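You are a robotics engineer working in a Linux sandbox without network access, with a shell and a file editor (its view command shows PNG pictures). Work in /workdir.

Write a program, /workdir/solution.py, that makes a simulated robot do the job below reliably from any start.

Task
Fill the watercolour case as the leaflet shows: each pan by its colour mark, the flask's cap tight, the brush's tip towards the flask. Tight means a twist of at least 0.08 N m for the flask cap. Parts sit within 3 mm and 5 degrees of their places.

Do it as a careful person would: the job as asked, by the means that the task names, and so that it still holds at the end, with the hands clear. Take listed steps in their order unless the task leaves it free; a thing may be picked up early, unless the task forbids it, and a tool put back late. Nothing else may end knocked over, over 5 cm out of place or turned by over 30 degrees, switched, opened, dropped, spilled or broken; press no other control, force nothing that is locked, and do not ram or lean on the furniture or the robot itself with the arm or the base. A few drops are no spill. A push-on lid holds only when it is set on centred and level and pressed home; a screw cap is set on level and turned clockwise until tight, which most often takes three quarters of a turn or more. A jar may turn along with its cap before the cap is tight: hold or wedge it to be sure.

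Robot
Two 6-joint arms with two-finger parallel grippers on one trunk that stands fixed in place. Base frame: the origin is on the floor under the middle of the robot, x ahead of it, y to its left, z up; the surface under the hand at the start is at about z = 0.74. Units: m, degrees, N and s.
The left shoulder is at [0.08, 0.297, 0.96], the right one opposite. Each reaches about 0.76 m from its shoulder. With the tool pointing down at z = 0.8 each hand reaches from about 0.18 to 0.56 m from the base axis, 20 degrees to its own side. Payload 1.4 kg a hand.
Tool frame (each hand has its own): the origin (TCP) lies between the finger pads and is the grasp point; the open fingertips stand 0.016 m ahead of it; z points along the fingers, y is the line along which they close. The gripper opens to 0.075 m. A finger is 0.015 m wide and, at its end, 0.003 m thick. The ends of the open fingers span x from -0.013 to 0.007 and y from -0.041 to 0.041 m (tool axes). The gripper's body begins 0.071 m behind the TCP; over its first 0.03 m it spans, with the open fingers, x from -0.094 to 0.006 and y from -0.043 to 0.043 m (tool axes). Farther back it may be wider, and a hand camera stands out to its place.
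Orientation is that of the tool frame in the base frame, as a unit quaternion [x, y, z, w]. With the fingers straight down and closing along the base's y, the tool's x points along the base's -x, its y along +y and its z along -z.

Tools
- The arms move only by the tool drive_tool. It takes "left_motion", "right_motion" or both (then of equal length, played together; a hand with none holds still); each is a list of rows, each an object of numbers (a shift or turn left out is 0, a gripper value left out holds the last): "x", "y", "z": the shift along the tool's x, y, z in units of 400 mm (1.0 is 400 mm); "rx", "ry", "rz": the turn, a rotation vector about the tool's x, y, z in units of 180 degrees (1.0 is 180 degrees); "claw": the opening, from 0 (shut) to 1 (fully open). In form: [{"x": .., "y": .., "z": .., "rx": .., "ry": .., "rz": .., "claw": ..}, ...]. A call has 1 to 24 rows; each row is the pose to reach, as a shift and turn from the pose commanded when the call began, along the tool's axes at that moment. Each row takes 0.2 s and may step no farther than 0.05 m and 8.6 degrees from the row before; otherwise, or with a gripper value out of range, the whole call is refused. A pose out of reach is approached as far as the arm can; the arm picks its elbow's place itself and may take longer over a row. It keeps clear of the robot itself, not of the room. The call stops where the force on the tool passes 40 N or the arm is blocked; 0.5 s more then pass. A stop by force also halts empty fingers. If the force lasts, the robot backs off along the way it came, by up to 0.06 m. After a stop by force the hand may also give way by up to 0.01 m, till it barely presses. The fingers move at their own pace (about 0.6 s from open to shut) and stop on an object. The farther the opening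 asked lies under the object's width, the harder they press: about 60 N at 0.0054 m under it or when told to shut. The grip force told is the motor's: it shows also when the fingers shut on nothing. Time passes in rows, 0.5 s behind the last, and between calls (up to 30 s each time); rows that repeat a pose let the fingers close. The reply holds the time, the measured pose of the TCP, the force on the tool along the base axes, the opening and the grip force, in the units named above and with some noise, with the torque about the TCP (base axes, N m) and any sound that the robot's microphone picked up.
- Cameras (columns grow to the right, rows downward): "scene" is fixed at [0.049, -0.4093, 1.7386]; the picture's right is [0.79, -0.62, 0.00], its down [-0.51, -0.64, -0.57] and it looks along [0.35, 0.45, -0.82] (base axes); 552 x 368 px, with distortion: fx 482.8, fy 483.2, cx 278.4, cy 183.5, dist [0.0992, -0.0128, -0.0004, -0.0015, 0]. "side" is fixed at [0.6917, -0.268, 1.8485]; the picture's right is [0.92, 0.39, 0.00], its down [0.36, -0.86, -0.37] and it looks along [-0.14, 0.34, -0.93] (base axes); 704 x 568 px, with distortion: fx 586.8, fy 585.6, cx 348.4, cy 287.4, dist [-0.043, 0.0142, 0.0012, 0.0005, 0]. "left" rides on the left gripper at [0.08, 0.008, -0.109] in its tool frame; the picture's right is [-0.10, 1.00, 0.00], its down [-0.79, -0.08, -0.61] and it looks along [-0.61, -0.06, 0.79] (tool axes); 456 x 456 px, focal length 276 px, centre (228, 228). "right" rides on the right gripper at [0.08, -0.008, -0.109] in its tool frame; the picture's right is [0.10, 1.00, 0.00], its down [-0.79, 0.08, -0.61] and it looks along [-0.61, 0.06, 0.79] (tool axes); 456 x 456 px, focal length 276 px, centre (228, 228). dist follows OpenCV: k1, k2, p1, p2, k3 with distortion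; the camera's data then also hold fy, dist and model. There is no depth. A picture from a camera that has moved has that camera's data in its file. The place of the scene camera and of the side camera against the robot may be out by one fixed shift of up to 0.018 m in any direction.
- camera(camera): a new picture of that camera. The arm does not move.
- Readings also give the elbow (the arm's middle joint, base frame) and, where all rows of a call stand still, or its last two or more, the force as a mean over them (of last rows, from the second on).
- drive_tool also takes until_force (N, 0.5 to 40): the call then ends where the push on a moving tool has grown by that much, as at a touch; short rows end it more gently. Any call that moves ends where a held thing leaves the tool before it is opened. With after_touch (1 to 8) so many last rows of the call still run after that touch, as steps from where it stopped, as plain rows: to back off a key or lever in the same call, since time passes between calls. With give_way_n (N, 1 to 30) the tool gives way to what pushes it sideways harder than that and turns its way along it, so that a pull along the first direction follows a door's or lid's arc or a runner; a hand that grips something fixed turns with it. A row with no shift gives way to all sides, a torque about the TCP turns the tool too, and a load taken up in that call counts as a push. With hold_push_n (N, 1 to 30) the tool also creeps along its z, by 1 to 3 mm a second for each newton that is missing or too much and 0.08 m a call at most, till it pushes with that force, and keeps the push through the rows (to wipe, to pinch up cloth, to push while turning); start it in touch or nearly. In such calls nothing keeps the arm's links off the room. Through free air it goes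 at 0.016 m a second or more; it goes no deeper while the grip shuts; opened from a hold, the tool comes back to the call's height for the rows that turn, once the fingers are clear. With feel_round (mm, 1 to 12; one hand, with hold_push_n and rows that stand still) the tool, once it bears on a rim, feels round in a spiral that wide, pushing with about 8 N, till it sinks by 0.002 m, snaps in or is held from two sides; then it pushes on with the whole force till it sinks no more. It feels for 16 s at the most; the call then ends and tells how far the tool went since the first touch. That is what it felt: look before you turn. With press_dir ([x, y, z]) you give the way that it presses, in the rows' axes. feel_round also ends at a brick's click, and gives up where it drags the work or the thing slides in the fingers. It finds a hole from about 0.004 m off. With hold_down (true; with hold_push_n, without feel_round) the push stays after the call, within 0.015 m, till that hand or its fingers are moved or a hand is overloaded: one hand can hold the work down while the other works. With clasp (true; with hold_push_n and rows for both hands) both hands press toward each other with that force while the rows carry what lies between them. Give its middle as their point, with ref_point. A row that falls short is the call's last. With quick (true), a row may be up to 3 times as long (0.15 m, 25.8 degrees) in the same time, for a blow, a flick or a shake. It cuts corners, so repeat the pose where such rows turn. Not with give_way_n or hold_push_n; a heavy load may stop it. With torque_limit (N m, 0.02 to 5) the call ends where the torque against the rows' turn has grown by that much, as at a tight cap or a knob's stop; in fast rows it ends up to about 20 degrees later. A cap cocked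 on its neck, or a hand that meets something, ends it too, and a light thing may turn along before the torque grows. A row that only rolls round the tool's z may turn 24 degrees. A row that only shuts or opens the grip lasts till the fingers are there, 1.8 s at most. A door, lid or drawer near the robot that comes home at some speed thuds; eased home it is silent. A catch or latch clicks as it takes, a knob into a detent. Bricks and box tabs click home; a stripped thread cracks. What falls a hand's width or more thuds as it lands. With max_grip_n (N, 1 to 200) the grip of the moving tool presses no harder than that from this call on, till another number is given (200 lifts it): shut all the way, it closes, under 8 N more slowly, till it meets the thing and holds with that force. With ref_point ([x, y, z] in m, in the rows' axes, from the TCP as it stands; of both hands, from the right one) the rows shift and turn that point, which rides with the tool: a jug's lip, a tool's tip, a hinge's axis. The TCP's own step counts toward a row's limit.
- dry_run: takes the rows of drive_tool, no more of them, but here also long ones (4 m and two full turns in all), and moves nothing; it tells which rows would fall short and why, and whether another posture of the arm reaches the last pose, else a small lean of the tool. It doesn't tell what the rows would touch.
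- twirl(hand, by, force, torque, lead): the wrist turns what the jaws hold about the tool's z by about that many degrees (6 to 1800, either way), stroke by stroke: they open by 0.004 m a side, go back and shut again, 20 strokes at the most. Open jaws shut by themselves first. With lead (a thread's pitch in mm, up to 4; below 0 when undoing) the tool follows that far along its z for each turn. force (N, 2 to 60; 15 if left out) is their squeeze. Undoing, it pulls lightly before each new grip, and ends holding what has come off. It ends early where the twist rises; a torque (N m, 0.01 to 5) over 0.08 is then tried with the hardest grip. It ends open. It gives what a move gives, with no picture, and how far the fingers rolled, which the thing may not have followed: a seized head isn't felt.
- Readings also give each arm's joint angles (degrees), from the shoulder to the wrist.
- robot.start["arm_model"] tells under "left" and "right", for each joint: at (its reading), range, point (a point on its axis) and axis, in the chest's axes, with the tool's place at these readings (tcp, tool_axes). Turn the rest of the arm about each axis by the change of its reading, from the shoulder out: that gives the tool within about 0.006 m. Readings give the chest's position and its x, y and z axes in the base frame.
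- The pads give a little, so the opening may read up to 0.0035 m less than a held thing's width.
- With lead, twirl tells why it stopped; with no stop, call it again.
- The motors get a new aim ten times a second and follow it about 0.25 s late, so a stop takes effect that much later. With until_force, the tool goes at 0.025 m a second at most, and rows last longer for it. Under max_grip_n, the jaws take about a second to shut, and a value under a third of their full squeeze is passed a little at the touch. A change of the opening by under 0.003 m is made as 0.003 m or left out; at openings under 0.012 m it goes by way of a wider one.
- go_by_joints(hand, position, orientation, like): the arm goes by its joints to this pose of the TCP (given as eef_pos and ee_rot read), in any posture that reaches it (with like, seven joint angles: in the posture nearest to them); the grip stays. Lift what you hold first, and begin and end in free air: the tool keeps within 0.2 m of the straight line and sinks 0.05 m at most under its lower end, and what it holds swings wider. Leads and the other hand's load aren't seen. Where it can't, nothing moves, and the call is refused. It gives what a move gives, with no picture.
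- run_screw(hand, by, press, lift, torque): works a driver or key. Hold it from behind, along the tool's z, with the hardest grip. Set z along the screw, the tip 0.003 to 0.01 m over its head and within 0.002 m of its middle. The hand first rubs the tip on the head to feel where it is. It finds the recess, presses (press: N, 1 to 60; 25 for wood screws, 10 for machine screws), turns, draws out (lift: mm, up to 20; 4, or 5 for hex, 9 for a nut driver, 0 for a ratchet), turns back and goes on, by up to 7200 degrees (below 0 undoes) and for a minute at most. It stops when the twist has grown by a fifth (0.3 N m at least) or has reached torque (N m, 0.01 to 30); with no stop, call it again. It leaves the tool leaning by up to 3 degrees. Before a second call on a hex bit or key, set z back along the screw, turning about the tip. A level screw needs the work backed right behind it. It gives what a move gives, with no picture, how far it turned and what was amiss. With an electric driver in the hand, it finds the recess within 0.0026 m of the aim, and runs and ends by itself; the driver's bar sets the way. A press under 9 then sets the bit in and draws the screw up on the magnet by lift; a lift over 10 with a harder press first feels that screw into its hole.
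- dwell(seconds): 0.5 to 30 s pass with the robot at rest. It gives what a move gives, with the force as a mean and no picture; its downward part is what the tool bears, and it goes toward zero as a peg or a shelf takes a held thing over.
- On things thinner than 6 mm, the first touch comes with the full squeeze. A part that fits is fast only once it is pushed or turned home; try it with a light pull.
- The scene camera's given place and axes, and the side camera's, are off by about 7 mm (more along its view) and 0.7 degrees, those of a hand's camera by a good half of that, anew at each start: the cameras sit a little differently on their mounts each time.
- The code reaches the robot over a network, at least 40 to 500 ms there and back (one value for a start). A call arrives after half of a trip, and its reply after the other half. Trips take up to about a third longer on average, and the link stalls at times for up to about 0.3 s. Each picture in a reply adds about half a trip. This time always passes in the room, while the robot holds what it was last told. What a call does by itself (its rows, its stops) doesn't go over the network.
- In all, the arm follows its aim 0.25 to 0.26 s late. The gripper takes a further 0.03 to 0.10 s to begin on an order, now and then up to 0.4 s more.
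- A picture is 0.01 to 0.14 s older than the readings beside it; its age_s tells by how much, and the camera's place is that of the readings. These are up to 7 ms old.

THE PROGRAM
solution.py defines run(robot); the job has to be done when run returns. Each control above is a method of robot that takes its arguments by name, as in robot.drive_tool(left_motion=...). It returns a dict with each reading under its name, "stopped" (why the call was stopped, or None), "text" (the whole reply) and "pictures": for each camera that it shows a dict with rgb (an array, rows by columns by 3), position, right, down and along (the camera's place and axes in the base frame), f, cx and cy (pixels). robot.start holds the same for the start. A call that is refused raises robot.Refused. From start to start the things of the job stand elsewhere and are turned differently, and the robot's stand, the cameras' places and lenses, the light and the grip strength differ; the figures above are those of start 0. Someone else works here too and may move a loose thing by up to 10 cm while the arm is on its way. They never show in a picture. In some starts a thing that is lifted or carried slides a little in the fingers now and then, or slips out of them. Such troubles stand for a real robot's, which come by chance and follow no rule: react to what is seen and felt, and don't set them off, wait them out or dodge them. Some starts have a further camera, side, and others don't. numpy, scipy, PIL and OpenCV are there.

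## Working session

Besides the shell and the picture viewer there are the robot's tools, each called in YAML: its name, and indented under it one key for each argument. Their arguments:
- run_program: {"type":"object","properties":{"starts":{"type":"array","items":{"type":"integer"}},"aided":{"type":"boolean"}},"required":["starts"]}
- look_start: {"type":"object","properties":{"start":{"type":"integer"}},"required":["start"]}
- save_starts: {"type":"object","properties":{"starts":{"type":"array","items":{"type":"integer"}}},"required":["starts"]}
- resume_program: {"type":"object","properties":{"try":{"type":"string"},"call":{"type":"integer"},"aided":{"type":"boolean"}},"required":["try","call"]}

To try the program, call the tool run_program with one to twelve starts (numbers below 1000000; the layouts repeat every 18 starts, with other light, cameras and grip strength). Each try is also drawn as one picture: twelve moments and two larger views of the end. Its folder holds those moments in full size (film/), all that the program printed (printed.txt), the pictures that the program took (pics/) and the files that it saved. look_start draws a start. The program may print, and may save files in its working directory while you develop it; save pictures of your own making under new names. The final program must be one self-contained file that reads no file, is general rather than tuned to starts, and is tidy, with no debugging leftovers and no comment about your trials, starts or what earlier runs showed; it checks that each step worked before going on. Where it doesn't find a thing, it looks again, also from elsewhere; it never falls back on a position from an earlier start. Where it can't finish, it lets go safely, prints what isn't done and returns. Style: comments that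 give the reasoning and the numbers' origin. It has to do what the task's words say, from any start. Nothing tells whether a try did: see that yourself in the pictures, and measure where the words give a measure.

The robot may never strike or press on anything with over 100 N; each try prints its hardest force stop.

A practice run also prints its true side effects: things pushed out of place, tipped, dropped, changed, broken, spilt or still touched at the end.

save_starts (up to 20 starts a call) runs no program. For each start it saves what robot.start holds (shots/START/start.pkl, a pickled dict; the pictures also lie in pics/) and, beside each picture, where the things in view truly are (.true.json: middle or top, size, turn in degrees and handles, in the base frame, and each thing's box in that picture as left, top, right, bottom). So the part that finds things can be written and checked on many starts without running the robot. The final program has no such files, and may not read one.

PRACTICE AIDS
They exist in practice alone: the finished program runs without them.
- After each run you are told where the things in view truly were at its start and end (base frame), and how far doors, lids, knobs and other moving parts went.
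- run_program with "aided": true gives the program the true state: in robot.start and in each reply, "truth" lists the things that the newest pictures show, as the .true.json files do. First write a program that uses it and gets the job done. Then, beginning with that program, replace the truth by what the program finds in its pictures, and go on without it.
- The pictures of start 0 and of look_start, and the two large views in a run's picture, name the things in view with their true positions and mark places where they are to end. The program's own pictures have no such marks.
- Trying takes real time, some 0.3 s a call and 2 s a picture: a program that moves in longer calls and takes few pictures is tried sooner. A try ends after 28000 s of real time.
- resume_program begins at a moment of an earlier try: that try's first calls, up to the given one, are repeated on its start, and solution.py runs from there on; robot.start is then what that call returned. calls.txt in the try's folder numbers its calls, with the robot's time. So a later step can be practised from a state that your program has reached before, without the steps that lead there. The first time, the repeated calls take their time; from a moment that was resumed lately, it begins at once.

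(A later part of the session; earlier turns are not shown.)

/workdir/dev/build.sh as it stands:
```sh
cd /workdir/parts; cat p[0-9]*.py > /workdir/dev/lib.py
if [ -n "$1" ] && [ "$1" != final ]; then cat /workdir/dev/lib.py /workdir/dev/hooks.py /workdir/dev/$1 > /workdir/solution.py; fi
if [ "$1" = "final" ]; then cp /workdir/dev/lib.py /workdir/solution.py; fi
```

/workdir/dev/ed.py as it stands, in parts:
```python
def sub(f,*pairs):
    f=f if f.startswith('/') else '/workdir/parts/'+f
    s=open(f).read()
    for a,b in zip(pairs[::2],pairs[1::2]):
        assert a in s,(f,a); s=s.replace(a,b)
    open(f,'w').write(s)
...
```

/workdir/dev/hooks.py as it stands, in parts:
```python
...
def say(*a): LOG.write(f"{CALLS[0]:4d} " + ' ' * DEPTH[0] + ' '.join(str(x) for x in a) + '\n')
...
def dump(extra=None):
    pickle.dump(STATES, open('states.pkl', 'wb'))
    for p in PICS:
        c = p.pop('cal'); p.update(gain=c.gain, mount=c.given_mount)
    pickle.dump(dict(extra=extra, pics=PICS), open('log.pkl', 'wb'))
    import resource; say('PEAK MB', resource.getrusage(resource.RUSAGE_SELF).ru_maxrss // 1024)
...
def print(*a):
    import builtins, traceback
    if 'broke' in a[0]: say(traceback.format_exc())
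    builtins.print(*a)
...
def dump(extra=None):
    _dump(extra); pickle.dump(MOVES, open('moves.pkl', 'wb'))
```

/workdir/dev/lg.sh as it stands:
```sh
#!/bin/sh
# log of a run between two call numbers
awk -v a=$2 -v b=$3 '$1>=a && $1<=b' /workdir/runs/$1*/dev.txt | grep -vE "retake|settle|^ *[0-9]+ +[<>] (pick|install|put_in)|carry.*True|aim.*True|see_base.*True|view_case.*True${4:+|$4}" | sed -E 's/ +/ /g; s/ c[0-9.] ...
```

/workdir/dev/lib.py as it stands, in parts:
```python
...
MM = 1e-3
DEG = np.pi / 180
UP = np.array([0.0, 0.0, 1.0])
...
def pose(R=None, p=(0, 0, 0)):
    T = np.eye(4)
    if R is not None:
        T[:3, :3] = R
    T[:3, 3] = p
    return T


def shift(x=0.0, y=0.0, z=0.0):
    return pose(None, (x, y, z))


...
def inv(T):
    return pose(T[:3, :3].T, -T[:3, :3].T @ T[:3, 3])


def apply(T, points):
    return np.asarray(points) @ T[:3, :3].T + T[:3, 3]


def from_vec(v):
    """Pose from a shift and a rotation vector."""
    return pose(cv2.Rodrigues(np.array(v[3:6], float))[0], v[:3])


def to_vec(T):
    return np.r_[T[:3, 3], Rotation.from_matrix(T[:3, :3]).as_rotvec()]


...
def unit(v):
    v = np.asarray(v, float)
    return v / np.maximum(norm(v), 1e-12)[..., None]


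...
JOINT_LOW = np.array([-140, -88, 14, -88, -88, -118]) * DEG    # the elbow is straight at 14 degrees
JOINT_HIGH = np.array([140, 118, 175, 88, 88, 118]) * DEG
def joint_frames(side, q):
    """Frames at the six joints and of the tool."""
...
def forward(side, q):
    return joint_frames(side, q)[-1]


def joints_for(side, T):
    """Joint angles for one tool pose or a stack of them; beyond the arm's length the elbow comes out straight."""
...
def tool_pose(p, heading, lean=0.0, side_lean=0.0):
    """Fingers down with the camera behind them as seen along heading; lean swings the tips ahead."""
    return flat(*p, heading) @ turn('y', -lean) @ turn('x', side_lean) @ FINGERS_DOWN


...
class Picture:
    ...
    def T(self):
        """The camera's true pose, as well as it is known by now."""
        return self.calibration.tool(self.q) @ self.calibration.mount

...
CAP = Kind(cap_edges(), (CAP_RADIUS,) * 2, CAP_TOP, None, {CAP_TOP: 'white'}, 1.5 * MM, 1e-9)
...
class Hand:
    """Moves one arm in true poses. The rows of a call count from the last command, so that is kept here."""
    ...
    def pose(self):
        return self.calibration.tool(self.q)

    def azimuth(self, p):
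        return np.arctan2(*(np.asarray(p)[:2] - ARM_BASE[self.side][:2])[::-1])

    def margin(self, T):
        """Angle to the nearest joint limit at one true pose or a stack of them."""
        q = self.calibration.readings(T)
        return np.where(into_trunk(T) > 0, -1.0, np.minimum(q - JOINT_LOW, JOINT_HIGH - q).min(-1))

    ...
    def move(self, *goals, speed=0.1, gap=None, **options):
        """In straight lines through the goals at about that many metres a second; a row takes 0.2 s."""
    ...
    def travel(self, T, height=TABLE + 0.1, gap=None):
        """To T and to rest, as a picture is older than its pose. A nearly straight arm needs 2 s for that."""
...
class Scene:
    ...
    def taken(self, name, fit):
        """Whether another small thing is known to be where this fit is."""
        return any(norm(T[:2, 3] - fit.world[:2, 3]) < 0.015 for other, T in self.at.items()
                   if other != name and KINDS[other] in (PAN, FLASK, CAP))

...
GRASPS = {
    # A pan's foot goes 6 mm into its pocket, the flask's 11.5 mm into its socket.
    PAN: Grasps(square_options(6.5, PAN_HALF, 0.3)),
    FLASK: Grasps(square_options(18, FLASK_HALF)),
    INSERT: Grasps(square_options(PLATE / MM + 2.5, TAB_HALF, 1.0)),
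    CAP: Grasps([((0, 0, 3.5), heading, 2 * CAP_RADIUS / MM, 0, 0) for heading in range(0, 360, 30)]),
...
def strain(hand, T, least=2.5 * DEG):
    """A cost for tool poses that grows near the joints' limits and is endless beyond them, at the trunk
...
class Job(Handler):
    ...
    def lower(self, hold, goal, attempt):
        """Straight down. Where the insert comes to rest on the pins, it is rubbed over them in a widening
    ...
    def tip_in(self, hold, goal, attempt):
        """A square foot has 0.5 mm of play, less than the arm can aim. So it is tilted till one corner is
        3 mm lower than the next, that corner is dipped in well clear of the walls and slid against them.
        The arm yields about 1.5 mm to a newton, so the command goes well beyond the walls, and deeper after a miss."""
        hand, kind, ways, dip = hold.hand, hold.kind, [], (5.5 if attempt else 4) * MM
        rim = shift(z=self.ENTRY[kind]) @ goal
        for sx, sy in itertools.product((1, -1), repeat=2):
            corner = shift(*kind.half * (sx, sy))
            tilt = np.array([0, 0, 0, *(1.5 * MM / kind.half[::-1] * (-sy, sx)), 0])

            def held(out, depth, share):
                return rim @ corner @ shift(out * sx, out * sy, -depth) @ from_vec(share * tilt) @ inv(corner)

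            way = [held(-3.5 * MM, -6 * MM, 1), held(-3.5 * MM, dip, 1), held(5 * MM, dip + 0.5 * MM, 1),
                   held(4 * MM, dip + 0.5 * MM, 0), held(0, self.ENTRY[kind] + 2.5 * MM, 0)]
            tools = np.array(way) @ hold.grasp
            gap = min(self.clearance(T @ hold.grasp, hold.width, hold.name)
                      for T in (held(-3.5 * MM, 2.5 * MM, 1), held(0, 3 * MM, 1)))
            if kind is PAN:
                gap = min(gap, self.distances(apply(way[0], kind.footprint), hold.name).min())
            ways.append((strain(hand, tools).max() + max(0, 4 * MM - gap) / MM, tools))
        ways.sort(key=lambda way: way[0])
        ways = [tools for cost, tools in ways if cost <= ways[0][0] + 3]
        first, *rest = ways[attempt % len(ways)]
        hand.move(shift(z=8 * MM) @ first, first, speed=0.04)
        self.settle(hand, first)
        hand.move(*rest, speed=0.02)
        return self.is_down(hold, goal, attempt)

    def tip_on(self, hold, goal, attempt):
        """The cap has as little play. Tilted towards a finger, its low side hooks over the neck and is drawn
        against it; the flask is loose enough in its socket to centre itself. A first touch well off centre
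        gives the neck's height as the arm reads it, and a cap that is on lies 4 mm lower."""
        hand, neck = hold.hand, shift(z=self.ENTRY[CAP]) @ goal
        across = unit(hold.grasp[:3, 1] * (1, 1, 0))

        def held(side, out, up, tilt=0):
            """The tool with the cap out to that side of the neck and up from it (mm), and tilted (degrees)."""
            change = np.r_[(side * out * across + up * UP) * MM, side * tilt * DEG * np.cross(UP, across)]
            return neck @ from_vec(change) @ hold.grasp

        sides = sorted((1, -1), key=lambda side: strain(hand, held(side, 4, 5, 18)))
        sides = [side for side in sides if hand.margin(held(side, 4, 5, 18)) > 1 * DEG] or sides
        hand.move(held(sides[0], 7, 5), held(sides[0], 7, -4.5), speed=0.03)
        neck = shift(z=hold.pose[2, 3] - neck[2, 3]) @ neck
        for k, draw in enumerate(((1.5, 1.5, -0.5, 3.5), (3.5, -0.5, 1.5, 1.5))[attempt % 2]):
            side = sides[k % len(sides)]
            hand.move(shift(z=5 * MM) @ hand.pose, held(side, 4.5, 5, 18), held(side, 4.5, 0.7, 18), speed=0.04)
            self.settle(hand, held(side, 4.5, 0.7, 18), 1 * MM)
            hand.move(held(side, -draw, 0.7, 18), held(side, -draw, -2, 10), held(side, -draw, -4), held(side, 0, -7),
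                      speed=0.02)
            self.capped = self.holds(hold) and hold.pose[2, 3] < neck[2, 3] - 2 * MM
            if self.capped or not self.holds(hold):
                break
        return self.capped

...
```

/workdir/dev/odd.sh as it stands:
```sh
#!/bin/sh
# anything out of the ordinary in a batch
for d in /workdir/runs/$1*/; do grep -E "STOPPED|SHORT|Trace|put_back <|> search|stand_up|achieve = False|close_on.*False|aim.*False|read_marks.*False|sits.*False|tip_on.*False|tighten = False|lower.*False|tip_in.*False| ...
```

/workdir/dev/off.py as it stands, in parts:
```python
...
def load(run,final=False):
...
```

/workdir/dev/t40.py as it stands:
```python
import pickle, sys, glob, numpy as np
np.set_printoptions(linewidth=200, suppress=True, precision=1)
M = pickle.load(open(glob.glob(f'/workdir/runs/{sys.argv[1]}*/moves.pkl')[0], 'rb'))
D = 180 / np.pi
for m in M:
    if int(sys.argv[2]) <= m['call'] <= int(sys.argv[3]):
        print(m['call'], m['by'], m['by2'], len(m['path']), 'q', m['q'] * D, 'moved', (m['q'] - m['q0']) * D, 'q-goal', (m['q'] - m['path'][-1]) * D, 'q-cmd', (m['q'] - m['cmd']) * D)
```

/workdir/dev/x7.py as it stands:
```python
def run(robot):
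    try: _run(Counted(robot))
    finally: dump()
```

resume_program:
  try: "056_start166"
  call: 377
  aided: true

```text
start 166: the program ran to its end; ended at 790 s after 40 calls; force stops 0; side effects: wc cap is still touched; picture: runs/058_start166/film.png
truly, at the start (base frame, m): watercolour case middle [0.594, -0.059, 0.752], turned -8.0 degrees; pan insert middle [0.675, 0.167, 0.751], turned 8.0 degrees; paint pan middle [0.288, -0.217, 0.747], turned -106.0 degrees; paint pan middle [0.341, 0.013, 0.747], turned -25.0 degrees; paint pan middle [0.528, 0.388, 0.747], turned -19.0 degrees; paint pan middle [0.478, -0.415, 0.747], turned 21.0 degrees; paint pan middle [0.46, 0.119, 0.747], turned 86.0 degrees; paint pan middle [0.577, -0.235, 0.747], turned -59.0 degrees; paint pan middle [0.413, -0.275, 0.747], turned -150.0 degrees; paint pan middle [0.549, 0.107, 0.747], turned 98.0 degrees; water flask middle [0.48, -0.292, 0.764], turned -72.0 degrees; wash brush middle [0.723, -0.348, 0.757], turned -71.0 degrees; flask cap middle [0.577, -0.371, 0.747], turned 7.0 degrees
truly, at the end (base frame, m): watercolour case middle [0.369, -0.085, 0.752], turned -1.0 degrees; pan insert middle [0.339, -0.066, 0.763], turned -1.0 degrees; paint pan middle [0.286, -0.04, 0.759], turned -2.0 degrees; paint pan middle [0.322, -0.041, 0.759], turned -1.0 degrees; paint pan middle [0.358, -0.041, 0.759], turned -2.0 degrees; paint pan middle [0.394, -0.042, 0.759], turned 178.0 degrees; paint pan middle [0.284, -0.09, 0.759], turned -2.0 degrees; paint pan middle [0.32, -0.09, 0.759], turned -2.0 degrees; paint pan middle [0.356, -0.091, 0.759], turned 178.0 degrees; paint pan middle [0.392, -0.092, 0.759], turned -1.0 degrees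; water flask middle [0.458, -0.057, 0.776], turned 89.0 degrees; wash brush middle [0.723, -0.348, 0.757], turned -71.0 degrees; flask cap middle [0.458, -0.057, 0.803], turned -145.0 degrees; brush rest middle [0.72, -0.339, 0.748], turned -71.0 degrees; leaflet middle [0.896, -0.014, 0.873], turned -95.0 degrees
```

```bash
cd /workdir; grep -E "TIP|aim.*False" runs/058*/dev.txt | sed -E 's/ +/ /g; s/\[ /[/g' | cut -c1-260
```

```text
 397 TIP 0 1.5 -1 False neck -2.3 [4.6 -0.4 -0.2] [3.7 -0.9 -0.1] [2.6 -1.2 0.1] [0.1 -0.5 0.2] [-0. -0.4 -0.3]
 407 TIP 0 1.5 -1 False neck -2.4 [5. 0.2 -0.2] [3.9 -0.8 -0. ] [3.2 -0.5 0.2] [-0.3 -0.4 -0.1] [-0.6 -0.7 -0.5]
 417 TIP 1.5 1.5 -1 True neck -2.5 [5.8 1.4 -0.1] [3.2 0.4 0.6] [-1.5 1.9 -0.2] [-1.1 2.3 -3.2] [-1.5 2. -3.2]
```

```bash
cd /workdir; grep -n -B22 -A26 "^def joints_for" parts/p1_geom.py; grep -n -A10 "^def strain" parts/*.py; python dev/t40.py 057_start166 388 395 | sed -E 's/ +/ /g'
```

```text
103-TCP_OUT, TCP_AHEAD = 0.044, 0.1663       # the TCP from where the last two axes cross
104-FINGERS_DOWN = pose(np.diag([-1.0, 1.0, -1.0]))
105-JOINT_LOW = np.array([-140, -88, 14, -88, -88, -118]) * DEG    # the elbow is straight at 14 degrees
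106-JOINT_HIGH = np.array([140, 118, 175, 88, 88, 118]) * DEG
107-
108-
109-def joint_frames(side, q):
110-    """Frames at the six joints and of the tool."""
111-    links = [pose(None, ARM_BASE[side]) @ turn('z', q[0]),
112-             shift(SHOULDER_OUT) @ turn('y', q[1]),
113-             shift(z=UPPER_ARM) @ turn('y', q[2] - np.pi / 2),
114-             shift(FOREARM[0], 0, FOREARM[1]) @ turn('y', q[3] - np.pi / 2),
115-             shift(z=-WRIST_LINK) @ turn('x', q[4]),
116-             turn('z', q[5]),
117-             shift(-TCP_OUT, 0, -TCP_AHEAD) @ FINGERS_DOWN]
118-    return list(itertools.accumulate(links, np.matmul))
119-
120-
121-def forward(side, q):
122-    return joint_frames(side, q)[-1]
123-
124-
125:def joints_for(side, T):
126-    """Joint angles for one tool pose or a stack of them; beyond the arm's length the elbow comes out straight."""
127-    x, z = T[..., :3, 0], T[..., :3, 2]
128-    wrist = T[..., :3, 3] - TCP_OUT * x - TCP_AHEAD * z - ARM_BASE[side]
129-    azimuth = np.arctan2(wrist[..., 1], wrist[..., 0])
130-    c, s = np.cos(azimuth), np.sin(azimuth)
131-    wrist_yaw = np.arcsin(np.clip(c * z[..., 1] - s * z[..., 0], -1, 1))
132-    pitch = np.arctan2(-(c * z[..., 0] + s * z[..., 1]), -z[..., 2])
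133-    out = np.hypot(wrist[..., 0], wrist[..., 1]) - SHOULDER_OUT + WRIST_LINK * np.sin(pitch)
134-    up = wrist[..., 2] + WRIST_LINK * np.cos(pitch)
135-    forearm = np.hypot(*FOREARM)
136-    bend = np.arccos(np.clip((out ** 2 + up ** 2 - UPPER_ARM ** 2 - forearm ** 2) / (2 * UPPER_ARM * forearm), -1, 1))
137-    shoulder = np.arctan2(out, up) - np.arctan2(forearm * np.sin(bend), UPPER_ARM + forearm * np.cos(bend))
138-    elbow = bend + np.arctan2(FOREARM[1], FOREARM[0])
139-    ahead = np.stack([c * np.cos(pitch), s * np.cos(pitch), -np.sin(pitch)], -1)
140-    roll = np.arctan2(-(ahead * T[..., :3, 1]).sum(-1), -(ahead * x).sum(-1))
141-    return np.stack([azimuth, shoulder, elbow, pitch - shoulder - elbow + np.pi, wrist_yaw, roll], -1)
142-
143-
144-def tool_pose(p, heading, lean=0.0, side_lean=0.0):
145-    """Fingers down with the camera behind them as seen along heading; lean swings the tips ahead."""
146-    return flat(*p, heading) @ turn('y', -lean) @ turn('x', side_lean) @ FINGERS_DOWN
147-
parts/p6_plan.py:71:def strain(hand, T, least=2.5 * DEG):
parts/p6_plan.py-72-    """A cost for tool poses that grows near the joints' limits and is endless beyond them, at the trunk
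parts/p6_plan.py-73-    or across the middle. The elbow's last 50 degrees give only 5 cm of reach, so they count for less."""
parts/p6_plan.py-74-    q = hand.calibration.readings(T)
parts/p6_plan.py-75-    margin = np.minimum((q - JOINT_LOW) * (1, 1, 0.55, 1, 1, 1), JOINT_HIGH - q).min(-1)
parts/p6_plan.py-76-    allowed = (margin > least) & (hand.outward * T[..., 1, 3] > -0.19) & (into_trunk(T) == 0) & hand.calibration.known
parts/p6_plan.py-77-    return np.where(allowed, (np.maximum(0, 28 * DEG - margin) / (14 * DEG)) ** 2, np.inf)
parts/p6_plan.py-78-
parts/p6_plan.py-79-
parts/p6_plan.py-80-def room(poses, half, points):
parts/p6_plan.py-81-    """For each level pose of a rectangle, its distance from the nearest of the points."""
388 travel carry 29 q [ 26.7 48.2 69.6 60.4 0.7 -87.1] moved [ 29.4 -19.6 25.4 -6.8 0.7 -181.2] q-goal [ 0.1 0.2 0.4 -0.6 0. -0.1] q-cmd [-0.1 0.9 -0.1 -0.2 -0. 0.2]
390 move tip_var 4 q [ 26.9 50.8 68.7 58.5 0.5 -87.3] moved [ 0.2 2.6 -0.8 -1.9 -0.2 -0.2] q-goal [-0.1 0. -0.7 0.6 -0.2 -0.2] q-cmd [-0.1 -0.7 -1.2 0.9 -0.2 -0.2]
391 move tip_var 12 q [ 26.8 79.2 20.3 83.2 0.1 -87. ] moved [ -0. 28.4 -48.4 24.7 -0.4 0.3] q-goal [ -0.3 -1.6 7. -18.9 -0. 0.2] q-cmd [-0.3 -2.3 6.3 -4.8 -0. 0.2]
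392 move tip_var 15 q [ 26.9 81.5 13.8 87.7 -0. -87. ] moved [ 0. 2.3 -6.6 4.6 -0.1 -0. ] q-goal [ -0.2 0.8 0.5 -14.4 -0.1 0.1] q-cmd [-0.2 1.2 -0.2 -0.3 -0.1 0.1]
393 move tip_var 14 q [ 26.8 61.6 49.5 70.6 -0.1 -87.9] moved [ -0.1 -19.9 35.7 -17.1 -0.1 -0.9] q-goal [-0.2 -0.1 -0.1 -6.2 -0.5 -0.8] q-cmd [-0.2 0.6 -0.6 -5.9 -0.5 -0.8]
394 move tip_var 8 q [ 26.7 49. 72.6 50.5 0. -87.8] moved [ -0.1 -12.6 23.1 -20.1 0.2 0.1] q-goal [-0.1 0.2 -0.7 -5.4 -0.6 -0.8] q-cmd [-0.2 0.9 -1.2 -5.1 -0.8 -1. ]
395 move tip_var 7 q [ 26.8 49.1 72.2 51.1 0.3 -87.7] moved [ 0. 0.2 -0.5 0.6 0.2 0.1] q-goal [-0.1 -0.3 -0.8 -4.7 -0.4 -0.7] q-cmd [-0.2 -0.6 -1. -5. -0.6 -0.9]
```

```bash
cd /workdir/dev; cat > e1.py <<'EOF'
from ed import *
sub('p8_steps.py', '''            ways.append((strain(hand, tools).max() + max(0, 4 * MM - gap) / MM, tools))
        ways.sort(key=lambda way: way[0])
''', '''            if hand.margin(tools).min() > -1 * DEG:
                ways.append((strain(hand, tools).max() + max(0, 4 * MM - gap) / MM, tools))
        if not ways:
            return False
        ways.sort(key=lambda way: way[0])
''', '''        gives the neck's height as the arm reads it, and a cap that is on lies 4 mm lower."""
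        hand, neck = hold.hand, shift(z=self.ENTRY[CAP]) @ goal
        across = unit(hold.grasp[:3, 1] * (1, 1, 0))

        def held(side, out, up, tilt=0):
            """The tool with the cap out to that side of the neck and up from it (mm), and tilted (degrees)."""
            change = np.r_[(side * out * across + up * UP) * MM, side * tilt * DEG * np.cross(UP, across)]
            return neck @ from_vec(change) @ hold.grasp

        sides = sorted((1, -1), key=lambda side: strain(hand, held(side, 4, 5, 18)))
        sides = [side for side in sides if hand.margin(held(side, 4, 5, 18)) > 1 * DEG] or sides
        hand.move(held(sides[0], 7, 5), held(sides[0], 7, -4.5), speed=0.03)
        neck = shift(z=hold.pose[2, 3] - neck[2, 3]) @ neck
        for k, draw in enumerate(((1.5, 1.5, -0.5, 3.5), (3.5, -0.5, 1.5, 1.5))[attempt % 2]):
            side = sides[k % len(sides)]
''', '''        gives the neck's height as the arm reads it, and a cap that is on lies 4 mm lower. The hook catches
        within about 2 mm, so after a miss it is drawn farther or less far, and aimed ahead or behind."""
        hand, neck = hold.hand, shift(z=self.ENTRY[CAP]) @ goal
        across, ahead = unit(hold.grasp[:3, 1] * (1, 1, 0)), 0
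        forth = np.cross(across, UP)
        tries = [(1.5, 0.5), (1.5, 2), (1.5, -1), (3.5, 0.5)], [(-0.5, 0.5), (1.5, 3.5), (1.5, -2.5), (3.5, 2)]

        def held(side, out, up, tilt=0):
            """The tool with the cap out to that side of the neck and up from it (mm), and tilted (degrees)."""
            change = np.r_[(side * out * across + ahead * forth + up * UP) * MM, -side * tilt * DEG * forth]
            return neck @ from_vec(change) @ hold.grasp

        sides = sorted((1, -1), key=lambda side: strain(hand, held(side, 4, 5, 18)))
        sides = [side for side in sides if hand.margin(held(side, 4, 5, 18)) > 1 * DEG]
        if not sides:
            return False
        hand.move(held(sides[0], 7, 5), held(sides[0], 7, -4.5), speed=0.03)
        neck = shift(z=hold.pose[2, 3] - neck[2, 3]) @ neck
        for side, (draw, ahead) in zip(itertools.cycle(sides), tries[attempt % 2]):
''')
EOF
python e1.py; sh build.sh x7.py; awk 'length>120' lib.py; python - <<'EOF'
import sys; sys.path.insert(0,'/workdir/dev')
from lib import *
g = GRASPS[CAP].taken[2]
across = unit(g[:3,1]*(1,1,0)); print(np.cross(across, UP), unit(-g[:3,0]*(1,1,0)), np.cross(UP, across))
EOF
```

```text
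[1. 0. 0.] [ 1. -0. -0.] [-1.  0.  0.]
```

run_program:
  starts: [166,157,158,159,160,161]
  aided: true

```text
start 166: the program ran to its end; ended at 915 s after 471 calls; force stops 0; side effects: none; picture: runs/059_start166/film.png
truly, at the start (base frame, m): watercolour case middle [0.594, -0.059, 0.752], turned -8.0 degrees; pan insert middle [0.675, 0.167, 0.751], turned 8.0 degrees; paint pan middle [0.288, -0.217, 0.747], turned -106.0 degrees; paint pan middle [0.341, 0.013, 0.747], turned -25.0 degrees; paint pan middle [0.528, 0.388, 0.747], turned -19.0 degrees; paint pan middle [0.478, -0.415, 0.747], turned 21.0 degrees; paint pan middle [0.46, 0.119, 0.747], turned 86.0 degrees; paint pan middle [0.577, -0.235, 0.747], turned -59.0 degrees; paint pan middle [0.413, -0.275, 0.747], turned -150.0 degrees; paint pan middle [0.549, 0.107, 0.747], turned 98.0 degrees; water flask middle [0.48, -0.292, 0.764], turned -72.0 degrees; wash brush middle [0.723, -0.348, 0.757], turned -71.0 degrees; flask cap middle [0.577, -0.371, 0.747], turned 7.0 degrees
truly, at the end (base frame, m): watercolour case middle [0.369, -0.086, 0.752], turned -1.0 degrees; pan insert middle [0.339, -0.067, 0.763], turned -2.0 degrees; paint pan middle [0.286, -0.04, 0.759], turned -1.0 degrees; paint pan middle [0.322, -0.041, 0.759], turned -1.0 degrees; paint pan middle [0.358, -0.042, 0.759], turned -1.0 degrees; paint pan middle [0.394, -0.043, 0.759], turned 179.0 degrees; paint pan middle [0.285, -0.09, 0.759], turned -2.0 degrees; paint pan middle [0.321, -0.091, 0.759], turned -2.0 degrees; paint pan middle [0.356, -0.092, 0.759], turned 179.0 degrees; paint pan middle [0.392, -0.092, 0.759], turned -1.0 degrees; water flask middle [0.458,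 -0.058, 0.776], turned 89.0 degrees; wash brush middle [0.352, -0.144, 0.764], turned -2.0 degrees; flask cap middle [0.458, -0.058, 0.797], turned -141.0 degrees
The case is filled.

start 157: the program ran to its end; ended at 880 s after 447 calls; force stops 0; side effects: none; picture: runs/059_start157/film.png
truly, at the start (base frame, m): watercolour case middle [0.59, -0.098, 0.752], turned 178.0 degrees; pan insert middle [0.639, 0.163, 0.751], turned -85.0 degrees; paint pan middle [0.275, -0.239, 0.747], turned 90.0 degrees; paint pan middle [0.529, 0.045, 0.747], turned -1.0 degrees; paint pan middle [0.301, 0.192, 0.747], turned 30.0 degrees; paint pan middle [0.314, -0.335, 0.747], turned 30.0 degrees; paint pan middle [0.349, -0.028, 0.747], turned -135.0 degrees; paint pan middle [0.537, -0.31, 0.747], turned 51.0 degrees; paint pan middle [0.429, -0.339, 0.747], turned -90.0 degrees; paint pan middle [0.479, 0.249, 0.747], turned 41.0 degrees; water flask middle [0.597, -0.28, 0.764], turned 146.0 degrees; wash brush middle [0.699, -0.281, 0.757], turned -75.0 degrees; flask cap middle [0.441, -0.26, 0.747], turned 115.0 degrees
truly, at the end (base frame, m): watercolour case middle [0.362, -0.085, 0.752], turned 176.0 degrees; pan insert middle [0.39, -0.105, 0.763], turned 176.0 degrees; paint pan middle [0.442, -0.134, 0.759], turned 176.0 degrees; paint pan middle [0.407, -0.132, 0.759], turned -4.0 degrees; paint pan middle [0.371, -0.129, 0.759], turned -5.0 degrees; paint pan middle [0.335, -0.126, 0.759], turned 176.0 degrees; paint pan middle [0.447, -0.085, 0.759], turned 176.0 degrees; paint pan middle [0.411, -0.082, 0.759], turned 176.0 degrees; paint pan middle [0.375, -0.079, 0.759], turned -4.0 degrees; paint pan middle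 [0.339, -0.076, 0.759], turned -5.0 degrees; water flask middle [0.272, -0.109, 0.776], turned -96.0 degrees; wash brush middle [0.382, -0.029, 0.764], turned 175.0 degrees; flask cap middle [0.272, -0.109, 0.797], turned -134.0 degrees
The case is filled.

start 158: the program ran to its end; ended at 1076 s after 495 calls; force stops 0; side effects: none; picture: runs/059_start158/film.png
truly, at the start (base frame, m): watercolour case middle [0.562, 0.071, 0.752], turned -89.0 degrees; pan insert middle [0.568, 0.425, 0.751], turned -153.0 degrees; paint pan middle [0.447, -0.172, 0.747], turned -77.0 degrees; paint pan middle [0.312, 0.17, 0.747], turned -47.0 degrees; paint pan middle [0.397, 0.34, 0.747], turned 180.0 degrees; paint pan middle [0.582, -0.37, 0.747], turned -93.0 degrees; paint pan middle [0.274, 0.104, 0.747], turned -109.0 degrees; paint pan middle [0.373, -0.033, 0.747], turned -75.0 degrees; paint pan middle [0.448, -0.333, 0.747], turned -43.0 degrees; paint pan middle [0.521, 0.255, 0.747], turned 132.0 degrees; water flask middle [0.514, -0.112, 0.764], turned 125.0 degrees; wash brush middle [0.626, -0.192, 0.757], turned -111.0 degrees; flask cap middle [0.393, -0.139, 0.747], turned -54.0 degrees
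truly, at the end (base frame, m): watercolour case middle [0.397, 0.046, 0.752], turned -137.0 degrees; pan insert middle [0.431, 0.053, 0.763], turned -137.0 degrees; paint pan middle [0.488, 0.072, 0.759], turned -137.0 degrees; paint pan middle [0.461, 0.047, 0.759], turned -137.0 degrees; paint pan middle [0.435, 0.023, 0.759], turned 43.0 degrees; paint pan middle [0.409, -0.002, 0.759], turned 43.0 degrees; paint pan middle [0.454, 0.108, 0.759], turned -137.0 degrees; paint pan middle [0.427, 0.084, 0.759], turned -137.0 degrees; paint pan middle [0.401, 0.059, 0.759], turned 43.0 degrees; paint pan middle [0.374, 0.034, 0.759], turned 42.0 degrees; water flask middle [0.353, -0.036, 0.776], turned 132.0 degrees; wash brush middle [0.368, 0.098, 0.764], turned -137.0 degrees; flask cap middle [0.353, -0.036, 0.797], turned 139.0 degrees
The case is filled.

start 159: the program ran to its end; ended at 1395 s after 905 calls; force stops 0; side effects: none; picture: runs/059_start159/film.png
truly, at the start (base frame, m): watercolour case middle [0.546, 0.076, 0.752], turned -171.0 degrees; pan insert middle [0.602, 0.377, 0.751], turned -89.0 degrees; paint pan middle [0.323, -0.195, 0.747], turned 37.0 degrees; paint pan middle [0.308, 0.122, 0.747], turned 122.0 degrees; paint pan middle [0.316, 0.313, 0.747], turned 31.0 degrees; paint pan middle [0.548, -0.364, 0.747], turned -152.0 degrees; paint pan middle [0.254, 0.064, 0.747], turned 118.0 degrees; paint pan middle [0.333, -0.049, 0.747], turned -171.0 degrees; paint pan middle [0.362, -0.141, 0.747], turned 104.0 degrees; paint pan middle [0.463, 0.285, 0.747], turned 113.0 degrees; water flask middle [0.475, -0.087, 0.764], turned -93.0 degrees; wash brush middle [0.611, -0.117, 0.757], turned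 -122.0 degrees; flask cap middle [0.429, -0.261, 0.747], turned -82.0 degrees
truly, at the end (base frame, m): watercolour case middle [0.49, 0.121, 0.752], turned -164.0 degrees; pan insert middle [0.524, 0.112, 0.763], turned -164.0 degrees; paint pan middle [0.583, 0.103, 0.759], turned -164.0 degrees; paint pan middle [0.548, 0.093, 0.759], turned -164.0 degrees; paint pan middle [0.513, 0.083, 0.759], turned 16.0 degrees; paint pan middle [0.479, 0.073, 0.759], turned -164.0 degrees; paint pan middle [0.569, 0.151, 0.759], turned -164.0 degrees; paint pan middle [0.534, 0.141, 0.759], turned -164.0 degrees; paint pan middle [0.5, 0.131, 0.759], turned -164.0 degrees; paint pan middle [0.464, 0.121, 0.759], turned 16.0 degrees; water flask middle [0.414, 0.068, 0.776], turned -76.0 degrees; wash brush middle [0.489, 0.18, 0.764], turned -164.0 degrees; flask cap middle [0.414, 0.068, 0.797], turned 79.0 degrees
The case is filled.

start 160: the program ran to its end; ended at 983 s after 513 calls; force stops 0; side effects: none; picture: runs/059_start160/film.png
truly, at the start (base frame, m): watercolour case middle [0.612, -0.115, 0.752], turned -1.0 degrees; pan insert middle [0.631, 0.133, 0.751], turned 7.0 degrees; paint pan middle [0.413, -0.339, 0.747], turned 51.0 degrees; paint pan middle [0.285, 0.05, 0.747], turned 126.0 degrees; paint pan middle [0.405, 0.217, 0.747], turned 107.0 degrees; paint pan middle [0.419, -0.481, 0.747], turned 2.0 degrees; paint pan middle [0.449, 0.124, 0.747], turned 133.0 degrees; paint pan middle [0.401, -0.166, 0.747], turned -104.0 degrees; paint pan middle [0.368, -0.434, 0.747], turned -8.0 degrees; paint pan middle [0.5, 0.184, 0.747], turned -3.0 degrees; water flask middle [0.496, -0.269, 0.764], turned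 -83.0 degrees; wash brush middle [0.669, -0.31, 0.757], turned -80.0 degrees; flask cap middle [0.476, -0.412, 0.747], turned -170.0 degrees
truly, at the end (base frame, m): watercolour case middle [0.367, -0.084, 0.752], turned -1.0 degrees; pan insert middle [0.337, -0.066, 0.763], turned -1.0 degrees; paint pan middle [0.283, -0.04, 0.759], turned 179.0 degrees; paint pan middle [0.319, -0.041, 0.759], turned 179.0 degrees; paint pan middle [0.355, -0.041, 0.759], turned 179.0 degrees; paint pan middle [0.391, -0.042, 0.759], turned 179.0 degrees; paint pan middle [0.283, -0.089, 0.759], turned -1.0 degrees; paint pan middle [0.319, -0.09, 0.759], turned 179.0 degrees; paint pan middle [0.354, -0.09, 0.759], turned -1.0 degrees; paint pan middle [0.39, -0.091, 0.759], turned -1.0 degrees; water flask middle [0.455, -0.056, 0.776], turned 88.0 degrees; wash brush middle [0.351, -0.143, 0.764], turned -1.0 degrees; flask cap middle [0.455, -0.056, 0.797], turned 16.0 degrees
The case is filled.

start 161: the program ran to its end; ended at 917 s after 505 calls; force stops 0; side effects: none; picture: runs/059_start161/film.png
truly, at the start (base frame, m): watercolour case middle [0.501, 0.108, 0.752], turned -99.0 degrees; pan insert middle [0.686, 0.134, 0.751], turned 86.0 degrees; paint pan middle [0.356, -0.159, 0.747], turned 123.0 degrees; paint pan middle [0.273, 0.257, 0.747], turned -33.0 degrees; paint pan middle [0.528, 0.356, 0.747], turned 48.0 degrees; paint pan middle [0.303, -0.23, 0.747], turned -103.0 degrees; paint pan middle [0.313, 0.093, 0.747], turned 173.0 degrees; paint pan middle [0.498, -0.164, 0.747], turned -98.0 degrees; paint pan middle [0.568, -0.252, 0.747], turned -85.0 degrees; paint pan middle [0.446, 0.413, 0.747],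 turned -46.0 degrees; water flask middle [0.528, -0.084, 0.764], turned 173.0 degrees; wash brush middle [0.688, -0.116, 0.757], turned -112.0 degrees; flask cap middle [0.479, -0.084, 0.747], turned -92.0 degrees
truly, at the end (base frame, m): watercolour case middle [0.359, 0.018, 0.752], turned -97.0 degrees; pan insert middle [0.381, 0.046, 0.763], turned -97.0 degrees; paint pan middle [0.412, 0.096, 0.759], turned -97.0 degrees; paint pan middle [0.408, 0.06, 0.759], turned -97.0 degrees; paint pan middle [0.404, 0.024, 0.759], turned 83.0 degrees; paint pan middle [0.399, -0.011, 0.759], turned -97.0 degrees; paint pan middle [0.362, 0.103, 0.759], turned -97.0 degrees; paint pan middle [0.358, 0.067, 0.759], turned -97.0 degrees; paint pan middle [0.353, 0.031, 0.759], turned -97.0 degrees; paint pan middle [0.35, -0.005, 0.759], turned -97.0 degrees; water flask middle [0.379, -0.073, 0.776], turned -98.0 degrees; wash brush middle [0.304, 0.042, 0.764], turned -97.0 degrees; flask cap middle [0.379, -0.073, 0.797], turned -164.0 degrees
The case is filled.
```

```bash
cd /workdir; sh dev/odd.sh 059 | cut -c1-300; cd dev; python t44.py | grep ^059
```

```text
059_start157: 161 see yellow; 161 see yellow; 161 search yellow; 341 tip_in flask; 408 STOPPED drive_tool; 416 STOPPED drive_tool;
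059_start158: 183 tip_in yellow; 191 tip_in yellow; 205 sits yellow; 324 tip_in brown; 399 STOPPED drive_tool; 450 STOPPED drive_tool; 458 STOPPED drive_tool; 467 see brush; 467 see brush; 467 search brush;
059_start159: 99 SHORT ["left; 102 SHORT ["left; 104 SHORT ["left; 107 close_on blue; 108 SHORT ["left; 111 SHORT ["left; 113 SHORT ["left; 116 close_on blue; 117 SHORT ["left; 120 SHORT ["left; 122 SHORT ["left; 125 close_on blue; 126 SHORT ["left; 129 SHORT ["left; 131 SHORT ["left; 134 close_on b
059_start160: 147 aim insert; 147 put_back insert; 305 sits green; 401 tip_on cap; 472 STOPPED drive_tool; 480 STOPPED drive_tool; 487 sits cap;
059_start161: 158 search insert; 198 see yellow; 314 sits green; 430 STOPPED drive_tool; 438 STOPPED drive_tool; 468 sits brush; 470 sits brush; 472 sits brush;
059_start166: 222 sits red; 283 tip_in green; 294 sits green; 340 see flask; 432 STOPPED drive_tool; 442 STOPPED drive_tool;
059_start157 r lean 5 along -0.6 across -0.2 z -0.1 hooks 1
059_start158 r lean 2 along -0.3 across 0.3 z 0.1 hooks 1
059_start159 l lean 2 along -1.5 across 0.3 z 0.7 hooks 3
059_start160 r lean 3 along 0.1 across 0.8 z 1.0 hooks 7
059_start161 r lean 1 along -0.8 across 0.2 z 0.3 hooks 1
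059_start166 r lean 2 along -1.0 across -1.6 z 1.2 hooks 2
```

```bash
cd /workdir; sh dev/lg.sh 059_start159 76 112 "" 260; grep -c SHORT runs/059_start159/dev.txt; grep -E "CHECKPOINT|< set_aside|< bring" runs/059_start159/dev.txt | sed -E 's/ +/ /g' | cut -c1-60 | tr '\n' ';'
```

```text
 82 left True 7 off [ 0.1 0.4 0.2 -1.3 -1.7 2.7] mount [-0.9 2.8 -0.2 0.3 0.5 -0.1] base [-3.6 4.7 1.2 0.2 -0.6] rms [0.8 0.8 0.5 0. 0. 0.1]
 82 right True 10 off [-0.2 0.5 0. 2.7 2.7 -2.3] mount [-3.1 1.9 4.4 -0.1 0.2 -0.1] base [ 9.9 -6.5 -1.5 -0.5 -0.4] rms [0.6 1.1 0.6 0.1 0.1 0.1]
 82 calibrate = None None
 82 CHECKPOINT calibrate () t=162.3 cpu=26
 82 survey = None {'case': '(484.7,126.0,0.0,-163.2)', 'insert': '(602.9,377.4,-1.3,-89.9)', 'flask': '(476.8,-89.7,-0.4,-2.8)', 'cap': '(427.4,-259.9,-0.0,-1.8)', 'brush': '(610.2,-111.9,17.0,-121.1)', 'rest': '(610.2,-111.9,17.0,-121.1)', 'green': '(329.5,-4
 82 CHECKPOINT survey () t=162.3 cpu=54
 82 > bring_case
 82 case_route = [way17(360.0,40.0,0.0,-173.2),[green,blue,orange]] 
 82 > set_aside green []
 84 see p36 green 20.0m 209.4m = True (330.2,-48.9,0.0,9.2)true(333,-49,0,-171,t0)
 88 close_on <green right w21 l0 g19.8> = True 
 89 see_held <green right w21 l0 g19.8> p37 = True [-0. 0.9 -0.4 0.8 -0. 0. ]
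 92 see_held <green right w21 l0 g19.8> p38 = True [ 0. 0. 0. -0. 0. -0.]
 95 < set_aside = True 
 95 > set_aside blue []
 99 SHORT ["left hand out of reach, approached as far as the arm can: row 14 (row 14: the arm would meet the robot's body; short by 0.016 m and 0.0 degrees)"]
 102 SHORT ["left hand out of reach, approached as far as the arm can: row 7 (row 7: the arm would meet the robot's body; short by 0.016 m and 0.0 degrees)"]
 103 see p39 blue 20.0m 209.4m = True (253.8,62.9,1.3,-62.2)true(254,64,0,118,t0)
 104 SHORT ["left hand out of reach, approached as far as the arm can: row 1 (row 1: the arm would meet the robot's body; short by 0.014 m and 1.0 degrees)"]
 107 close_on <blue left w21 l5 g42.9> = False 
 108 SHORT ["left hand out of reach, approached as far as the arm can: row 3 (row 3: the arm would meet the robot's body; short by 0.012 m and 0.0 degrees)"]
 111 SHORT ["left hand out of reach, approached as far as the arm can: row 7 (row 7: the arm would meet the robot's body; short by 0.013 m and 0.0 degrees)"]
 112 see p40 blue 20.0m 209.4m = True (254.8,63.7,1.2,-62.0)true(254,64,0,118,t0)
144
 82 CHECKPOINT calibrate () t=162.3 cpu=26; 82 CHECKPOINT survey () t=162.3 cpu=54; 95 < set_aside = True ; 152 < set_aside = False ; 168 < set_aside = True ; 224 < set_aside = False ; 278 < set_aside = False ; 332 < set_aside = False ; 386 < set_aside = False ; 440 < set_aside = False ; 494 < set_aside = False ; 548 < set_aside = False ; 548 < bring_case = False ; 548 CHECKPOINT bring_case () t=761.0 cpu=92; 571 CHECKPOINT achieve ('insert',) t=794.7 cpu=92; 589 < set_aside = True ; 612 CHECKPOINT achieve ('yellow',) t=866.9 cpu=94; 632 CHECKPOINT achieve ('orange',) t=899.0 cpu=94; 649 CHECKPOINT achieve ('red',) t=926.5 cpu=95; 672 CHECKPOINT achieve ('purple',)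 t=970.6 cpu=96; 700 CHECKPOINT achieve ('blue',) t=1014.7 cpu=96; 720 CHECKPOINT achieve ('green',) t=1046.7 cpu=97; 737 CHECKPOINT achieve ('brown',) t=1076.3 cpu=98; 760 CHECKPOINT achieve ('black',) t=1115.2 cpu=98; 777 CHECKPOINT achieve ('flask',) t=1148.2 cpu=99; 788 < set_aside = True ; 877 CHECKPOINT achieve ('cap',) t=1355.0 cpu=100; 902 CHECKPOINT achieve ('brush',) t=1386.4 cpu=101;
```

```bash
cd /workdir/dev; python - <<'EOF'
import pickle
from lib import *
np.set_printoptions(precision=1, suppress=True, linewidth=160)
M = pickle.load(open('/workdir/runs/059_start159/moves.pkl','rb'))
for m in M:
    if 96 <= m['call'] <= 105 or 672 < m['call'] < 682:
        for tag, q in (('goal', m['path'][-1]), ('got', m['q'])):
            F = joint_frames(m['side'], q); T = F[-1]
            print(m['call'], m['side'][0], m['by'], tag, 'q', q / DEG, 'tcp', T[:3,3]*1e3, 'cam', apply(T, (0.08,0.008,-0.109))*1e3, 'wrist', F[4][:3,3]*1e3)
EOF
sed -n '/^class Hold/,/^    def free_spots/p' ../parts/p6_plan.py
```

```text
97 r travel goal q [-50.5   2.6  97.3  77.6  -2.7   3. ] tcp [ 211.1 -499.5  999. ] cam [ 164.1 -428.3 1104.2] wrist [ 242.4 -521.4 1166.8]
97 r travel got q [-50.5   2.3  97.4  77.8  -3.1   3. ] tcp [ 209.5 -498.9 1000. ] cam [ 163.  -427.2 1105.1] wrist [ 241.6 -520.  1167.7]
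99 l travel goal q [-62.6  20.3 123.8  36.8   6.  -91. ] tcp [253.1  60.8 809.5] cam [318.5  82.3 926.1] wrist [199.5  31.2 970.2]
99 l travel got q [-62.5  18.7 122.3  40.5   5.9 -90.7] tcp [252.5  62.3 822.7] cam [318.5  83.2 939.1] wrist [200.1  30.9 983.5]
100 l move goal q [-62.4  14.8 119.4  47.3   5.9 -90.7] tcp [252.7  62.7 852.8] cam [318.7  83.6 969.2] wrist [ 200.3   31.3 1013.6]
100 l move got q [-62.4  14.8 119.7  47.1   6.  -91. ] tcp [252.4  63.6 851.8] cam [318.6  84.  968.2] wrist [ 200.    32.1 1012.6]
102 l travel goal q [-62.6  20.3 123.8  36.8   6.  -91. ] tcp [253.1  60.8 809.5] cam [318.5  82.3 926.1] wrist [199.5  31.2 970.2]
102 l travel got q [-62.5  18.2 122.7  40.2   6.  -91. ] tcp [252.2  62.6 823.5] cam [318.   83.5 940. ] wrist [199.2  32.1 984.3]
104 l move goal q [-61.9  27.8 125.6  27.3   6.  -93.1] tcp [258.1  58.9 766.5] cam [324.1  78.5 883.1] wrist [203.9  30.5 927.3]
104 l move got q [-62.5  18.2 122.7  40.2   6.  -91. ] tcp [252.2  62.6 823.4] cam [318.   83.5 939.9] wrist [199.2  32.1 984.2]
674 r travel goal q [-50.5   2.6  97.3  77.6  -2.7   3. ] tcp [ 211.1 -499.5  999. ] cam [ 164.1 -428.3 1104.2] wrist [ 242.4 -521.4 1166.8]
674 r travel got q [-50.8   2.2  97.6  77.8  -2.7   3.3] tcp [ 208.7 -498.6  999.9] cam [ 161.7 -427.4 1105.1] wrist [ 240.1 -520.5 1167.6]
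676 l travel goal q [-50.6  16.4 126.7  23.1  -1.9 -13.9] tcp [258.   66.9 809.9] cam [218.5 163.1 896.6] wrist [255.2  62.6 981.8]
676 l travel got q [-50.5  17.1 126.7  22.8  -2.  -13.7] tcp [257.2  67.8 806.2] cam [218.  163.4 893.8] wrist [255.5  62.4 978.1]
678 l move goal q [-50.8  23.8 129.6  12.6  -1.8 -13.2] tcp [257.4  66.2 765.2] cam [217.1 162.1 851.9] wrist [254.6  61.8 937.1]
678 l move got q [-50.8  24.3 129.6  12.7  -1.7 -13. ] tcp [255.7  67.3 762.8] cam [215.8 162.5 850.5] wrist [254.   61.7 934.7]
class Hold:
    """A way to take a thing: the tool's pose in its frame as it is taken and as it is to be put down at goal."""

    def __init__(self, name, hand, grasps, k, goal, cost):
        self.name, self.kind, self.hand, self.goal, self.cost = name, KINDS[name], hand, goal, cost
        self.taken, self.grasp, self.width = grasps.taken[k], grasps.upright[k], grasps.width[k]
        self.opening = self.width + 7 * MM          # 3.5 mm a side frees the thing and spares its neighbours

    @property
    def pose(self):
        """Where the held thing is."""
        return self.hand.pose @ inv(self.grasp)


class Planner(Scene):
    """What can be reached, and what is in the way."""

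    SMALL = (PAN, FLASK, CAP)          # these can be set aside
    STEEPEST = {INSERT: 25, PAN: 25, FLASK: 25, CAP: 0, BRUSH: 35}      # lean for putting in; the cap is turned upright

    def distances(self, points, but):
        """How far each point is from the things, leaving out the one named. Level ground does no harm
        to fingertips that touch it, so it counts as 3 mm lower."""
        least = points[:, 2] - TABLE + 3 * MM
        for name, at in self.at.items():
            if name != but and norm(at[:2, 3] - points[0, :2]) < 0.3:
                local = apply(inv(at), points)
                if name in ('case', 'insert'):
                    over, ground = (abs(local[:, :2]) < KINDS[name].half).all(1), FLOOR if name == 'case' else PLATE
                    least = np.minimum(least, np.where(over, local[:, 2] - ground + 3 * MM, np.inf))
                for centre, half in KINDS[name].solids:
                    least = np.minimum(least, norm(np.maximum(abs(local - centre) - half, 0)))
        return least

    def clearance(self, T, gap, but):
        points, extra = gripper_points(round(gap, 3))
        return (self.distances(apply(T, points), but) - extra).min()

    def variants(self, name):
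        """The thing's place in the case, in each of the turns at which it fits."""
        count = {PAN: 2, FLASK: 4, CAP: 12}.get(KINDS[name], 1)
        return np.array([self.places[name] @ turn('z', 2 * np.pi * k / count) for k in range(count)])

    def costs(self, hand, name, goals, final):
        """For each grasp the cost of taking the thing, and for each goal and grasp that of putting it there."""
        grasps = GRASPS[KINDS[name]]
        above = shift(z=0.02) @ goals[..., None, :, :] @ grasps.upright
        steepest = self.STEEPEST[KINDS[name]] if final else 45          # beyond that the hand's body meets the table
        usable = -above[..., 2, 2] > np.cos((steepest + 1) * DEG)
        putting = (2 * strain(hand, above, 10 * DEG) if final else strain(hand, above)) + grasps.cost
        if final and name == 'cap':
            # The TCP lies behind the wrist's axis, so a turn needs most reach as it passes zero roll.
            at = above.reshape(-1, *above.shape[-3:])[:, 0, :3, 3]
            middles = np.array([tool_pose(p, hand.azimuth(p)) for p in at])
            putting = putting + 2 * strain(hand, middles, 12 * DEG).reshape(*goals.shape[:-2], 1)
        return strain(hand, self.at[name] @ grasps.taken), np.where(usable, putting, np.inf)

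    def plan(self, name, goals, final, goal_costs=0.0):
        """The best Hold that takes the thing from where it is to one of the goals, or None."""
        grasps, best = GRASPS[KINDS[name]], None
        total = np.array([sum(self.costs(hand, name, goals, final)) for hand in self.hands])
        total += np.reshape(goal_costs, (-1, 1))
        for flat_index in np.argsort(total, None)[:600]:
            h, g, k = np.unravel_index(flat_index, total.shape)
            if total[h, g, k] >= (best.cost if best else np.inf):
                break
            hold = Hold(name, self.hands[h], grasps, k, goals[g], total[h, g, k])
            taking, putting = (self.clearance(T, hold.opening, name)
                               for T in (self.at[name] @ hold.taken, hold.goal @ hold.grasp))
            hold.cost += max(0, 5 * MM - min(taking, putting)) / (2 * MM)
            # To free a thing that lies wedged, the fingers may brush its neighbours.
            if taking > (1 if final else -1) * MM and putting > 1 * MM and (best is None or hold.cost < best.cost):
                best = hold
        return best

    def footprints(self, but=()):
        return {name: apply(T, KINDS[name].footprint) for name, T in self.at.items()
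                if name not in (*but, *self.placed)}

    def blockers(self, name, poses, margin):
        """The things nearer than margin to this one in any of these poses, and nearer than they are now."""
        half, now = KINDS[name].half, self.at[name][None]
        return [other for other, points in self.footprints([name]).items()
                if room(poses, half, points).min() < (margin if KINDS[other] in self.SMALL
                                                      else min(margin / 2, 0.7 * room(now, half, points)[0]))]

    def toll(self, blockers):
        """Setting a small thing aside takes a while; the others stay where they are."""
        return sum(1.0 if KINDS[name] in self.SMALL else 50.0 for name in blockers)

    def free_spots(self, name, keep_off, margin=0.018):
```

```bash
cd /workdir/dev; cat > x17.py <<'EOF'
def run(robot):
    L = Hand(robot, 'left'); R = Hand(robot, 'right'); L.other, R.other = R, L
    R.travel(tool_pose((0.211, -0.4995, 0.999), -53 * DEG))
    rng = np.random.default_rng(1); out = []
    def row(T): return dict(zip(('x', 'y', 'z', 'rx', 'ry', 'rz'), map(float, to_vec(inv(L.command) @ T) / np.repeat((0.4, np.pi), 3))))
    while len(out) < 900:
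        p = np.array([rng.uniform(0.16, 0.34), rng.uniform(-0.2, 0.4), rng.uniform(0.76, 0.93)])
        T = tool_pose(p, L.azimuth(p) + rng.uniform(-115, 115) * DEG, rng.choice([-10, 0, 0, 5, 10, 20, 30, 40]) * DEG, rng.choice([0, 0, 0, -10, 10]) * DEG)
        q = joints_for('left', T)
        if np.minimum(q - JOINT_LOW, JOINT_HIGH - q).min() < 3 * DEG or apply(T, (0.08, 0, -0.109))[0] < 0.16: continue
        F = joint_frames('left', q)
        if min(F[3][0, 3], F[4][0, 3]) > 0.26 and apply(T, (0.08, 0, -0.109))[0] > 0.23: continue
        mid = forward('left', (q + L.q) / 2); mid = shift(0.08, 0, 0) @ mid
        try: r = robot.dry_run(left_motion=[row(mid), row(shift(0.08, 0, 0.03) @ T), row(T)])
        except robot.Refused as e: say('refused', e); continue
        out.append((T, r['text']))
    pickle.dump(out, open('dry.pkl', 'wb'))
EOF
sh build.sh x17.py
```

```text
(no output)
```

run_program:
  starts: [159]
  aided: true

```text
start 159: the program ran to its end; ended at 91 s after 905 calls; force stops 0; side effects: none; picture: runs/060_start159/film.png
truly, at the start (base frame, m): watercolour case middle [0.546, 0.076, 0.752], turned -171.0 degrees; pan insert middle [0.602, 0.377, 0.751], turned -89.0 degrees; paint pan middle [0.323, -0.195, 0.747], turned 37.0 degrees; paint pan middle [0.308, 0.122, 0.747], turned 122.0 degrees; paint pan middle [0.316, 0.313, 0.747], turned 31.0 degrees; paint pan middle [0.548, -0.364, 0.747], turned -152.0 degrees; paint pan middle [0.254, 0.064, 0.747], turned 118.0 degrees; paint pan middle [0.333, -0.049, 0.747], turned -171.0 degrees; paint pan middle [0.362, -0.141, 0.747], turned 104.0 degrees; paint pan middle [0.463, 0.285, 0.747], turned 113.0 degrees; water flask middle [0.475, -0.087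, 0.764], turned -93.0 degrees; wash brush middle [0.611, -0.117, 0.757], turned -122.0 degrees; flask cap middle [0.429, -0.261, 0.747], turned -82.0 degrees
truly, at the end (base frame, m): watercolour case middle [0.546, 0.076, 0.752], turned -171.0 degrees; pan insert middle [0.602, 0.377, 0.751], turned -89.0 degrees; paint pan middle [0.323, -0.195, 0.747], turned 37.0 degrees; paint pan middle [0.308, 0.122, 0.747], turned 122.0 degrees; paint pan middle [0.316, 0.313, 0.747], turned 31.0 degrees; paint pan middle [0.548, -0.364, 0.747], turned -152.0 degrees; paint pan middle [0.254, 0.064, 0.747], turned 118.0 degrees; paint pan middle [0.333, -0.049, 0.747], turned -171.0 degrees; paint pan middle [0.362, -0.141, 0.747], turned 104.0 degrees; paint pan middle [0.463, 0.285, 0.747], turned 113.0 degrees; water flask middle [0.475, -0.087, 0.764], turned -93.0 degrees; wash brush middle [0.611, -0.117, 0.757], turned -122.0 degrees; flask cap middle [0.429, -0.261, 0.747], turned -82.0 degrees
```

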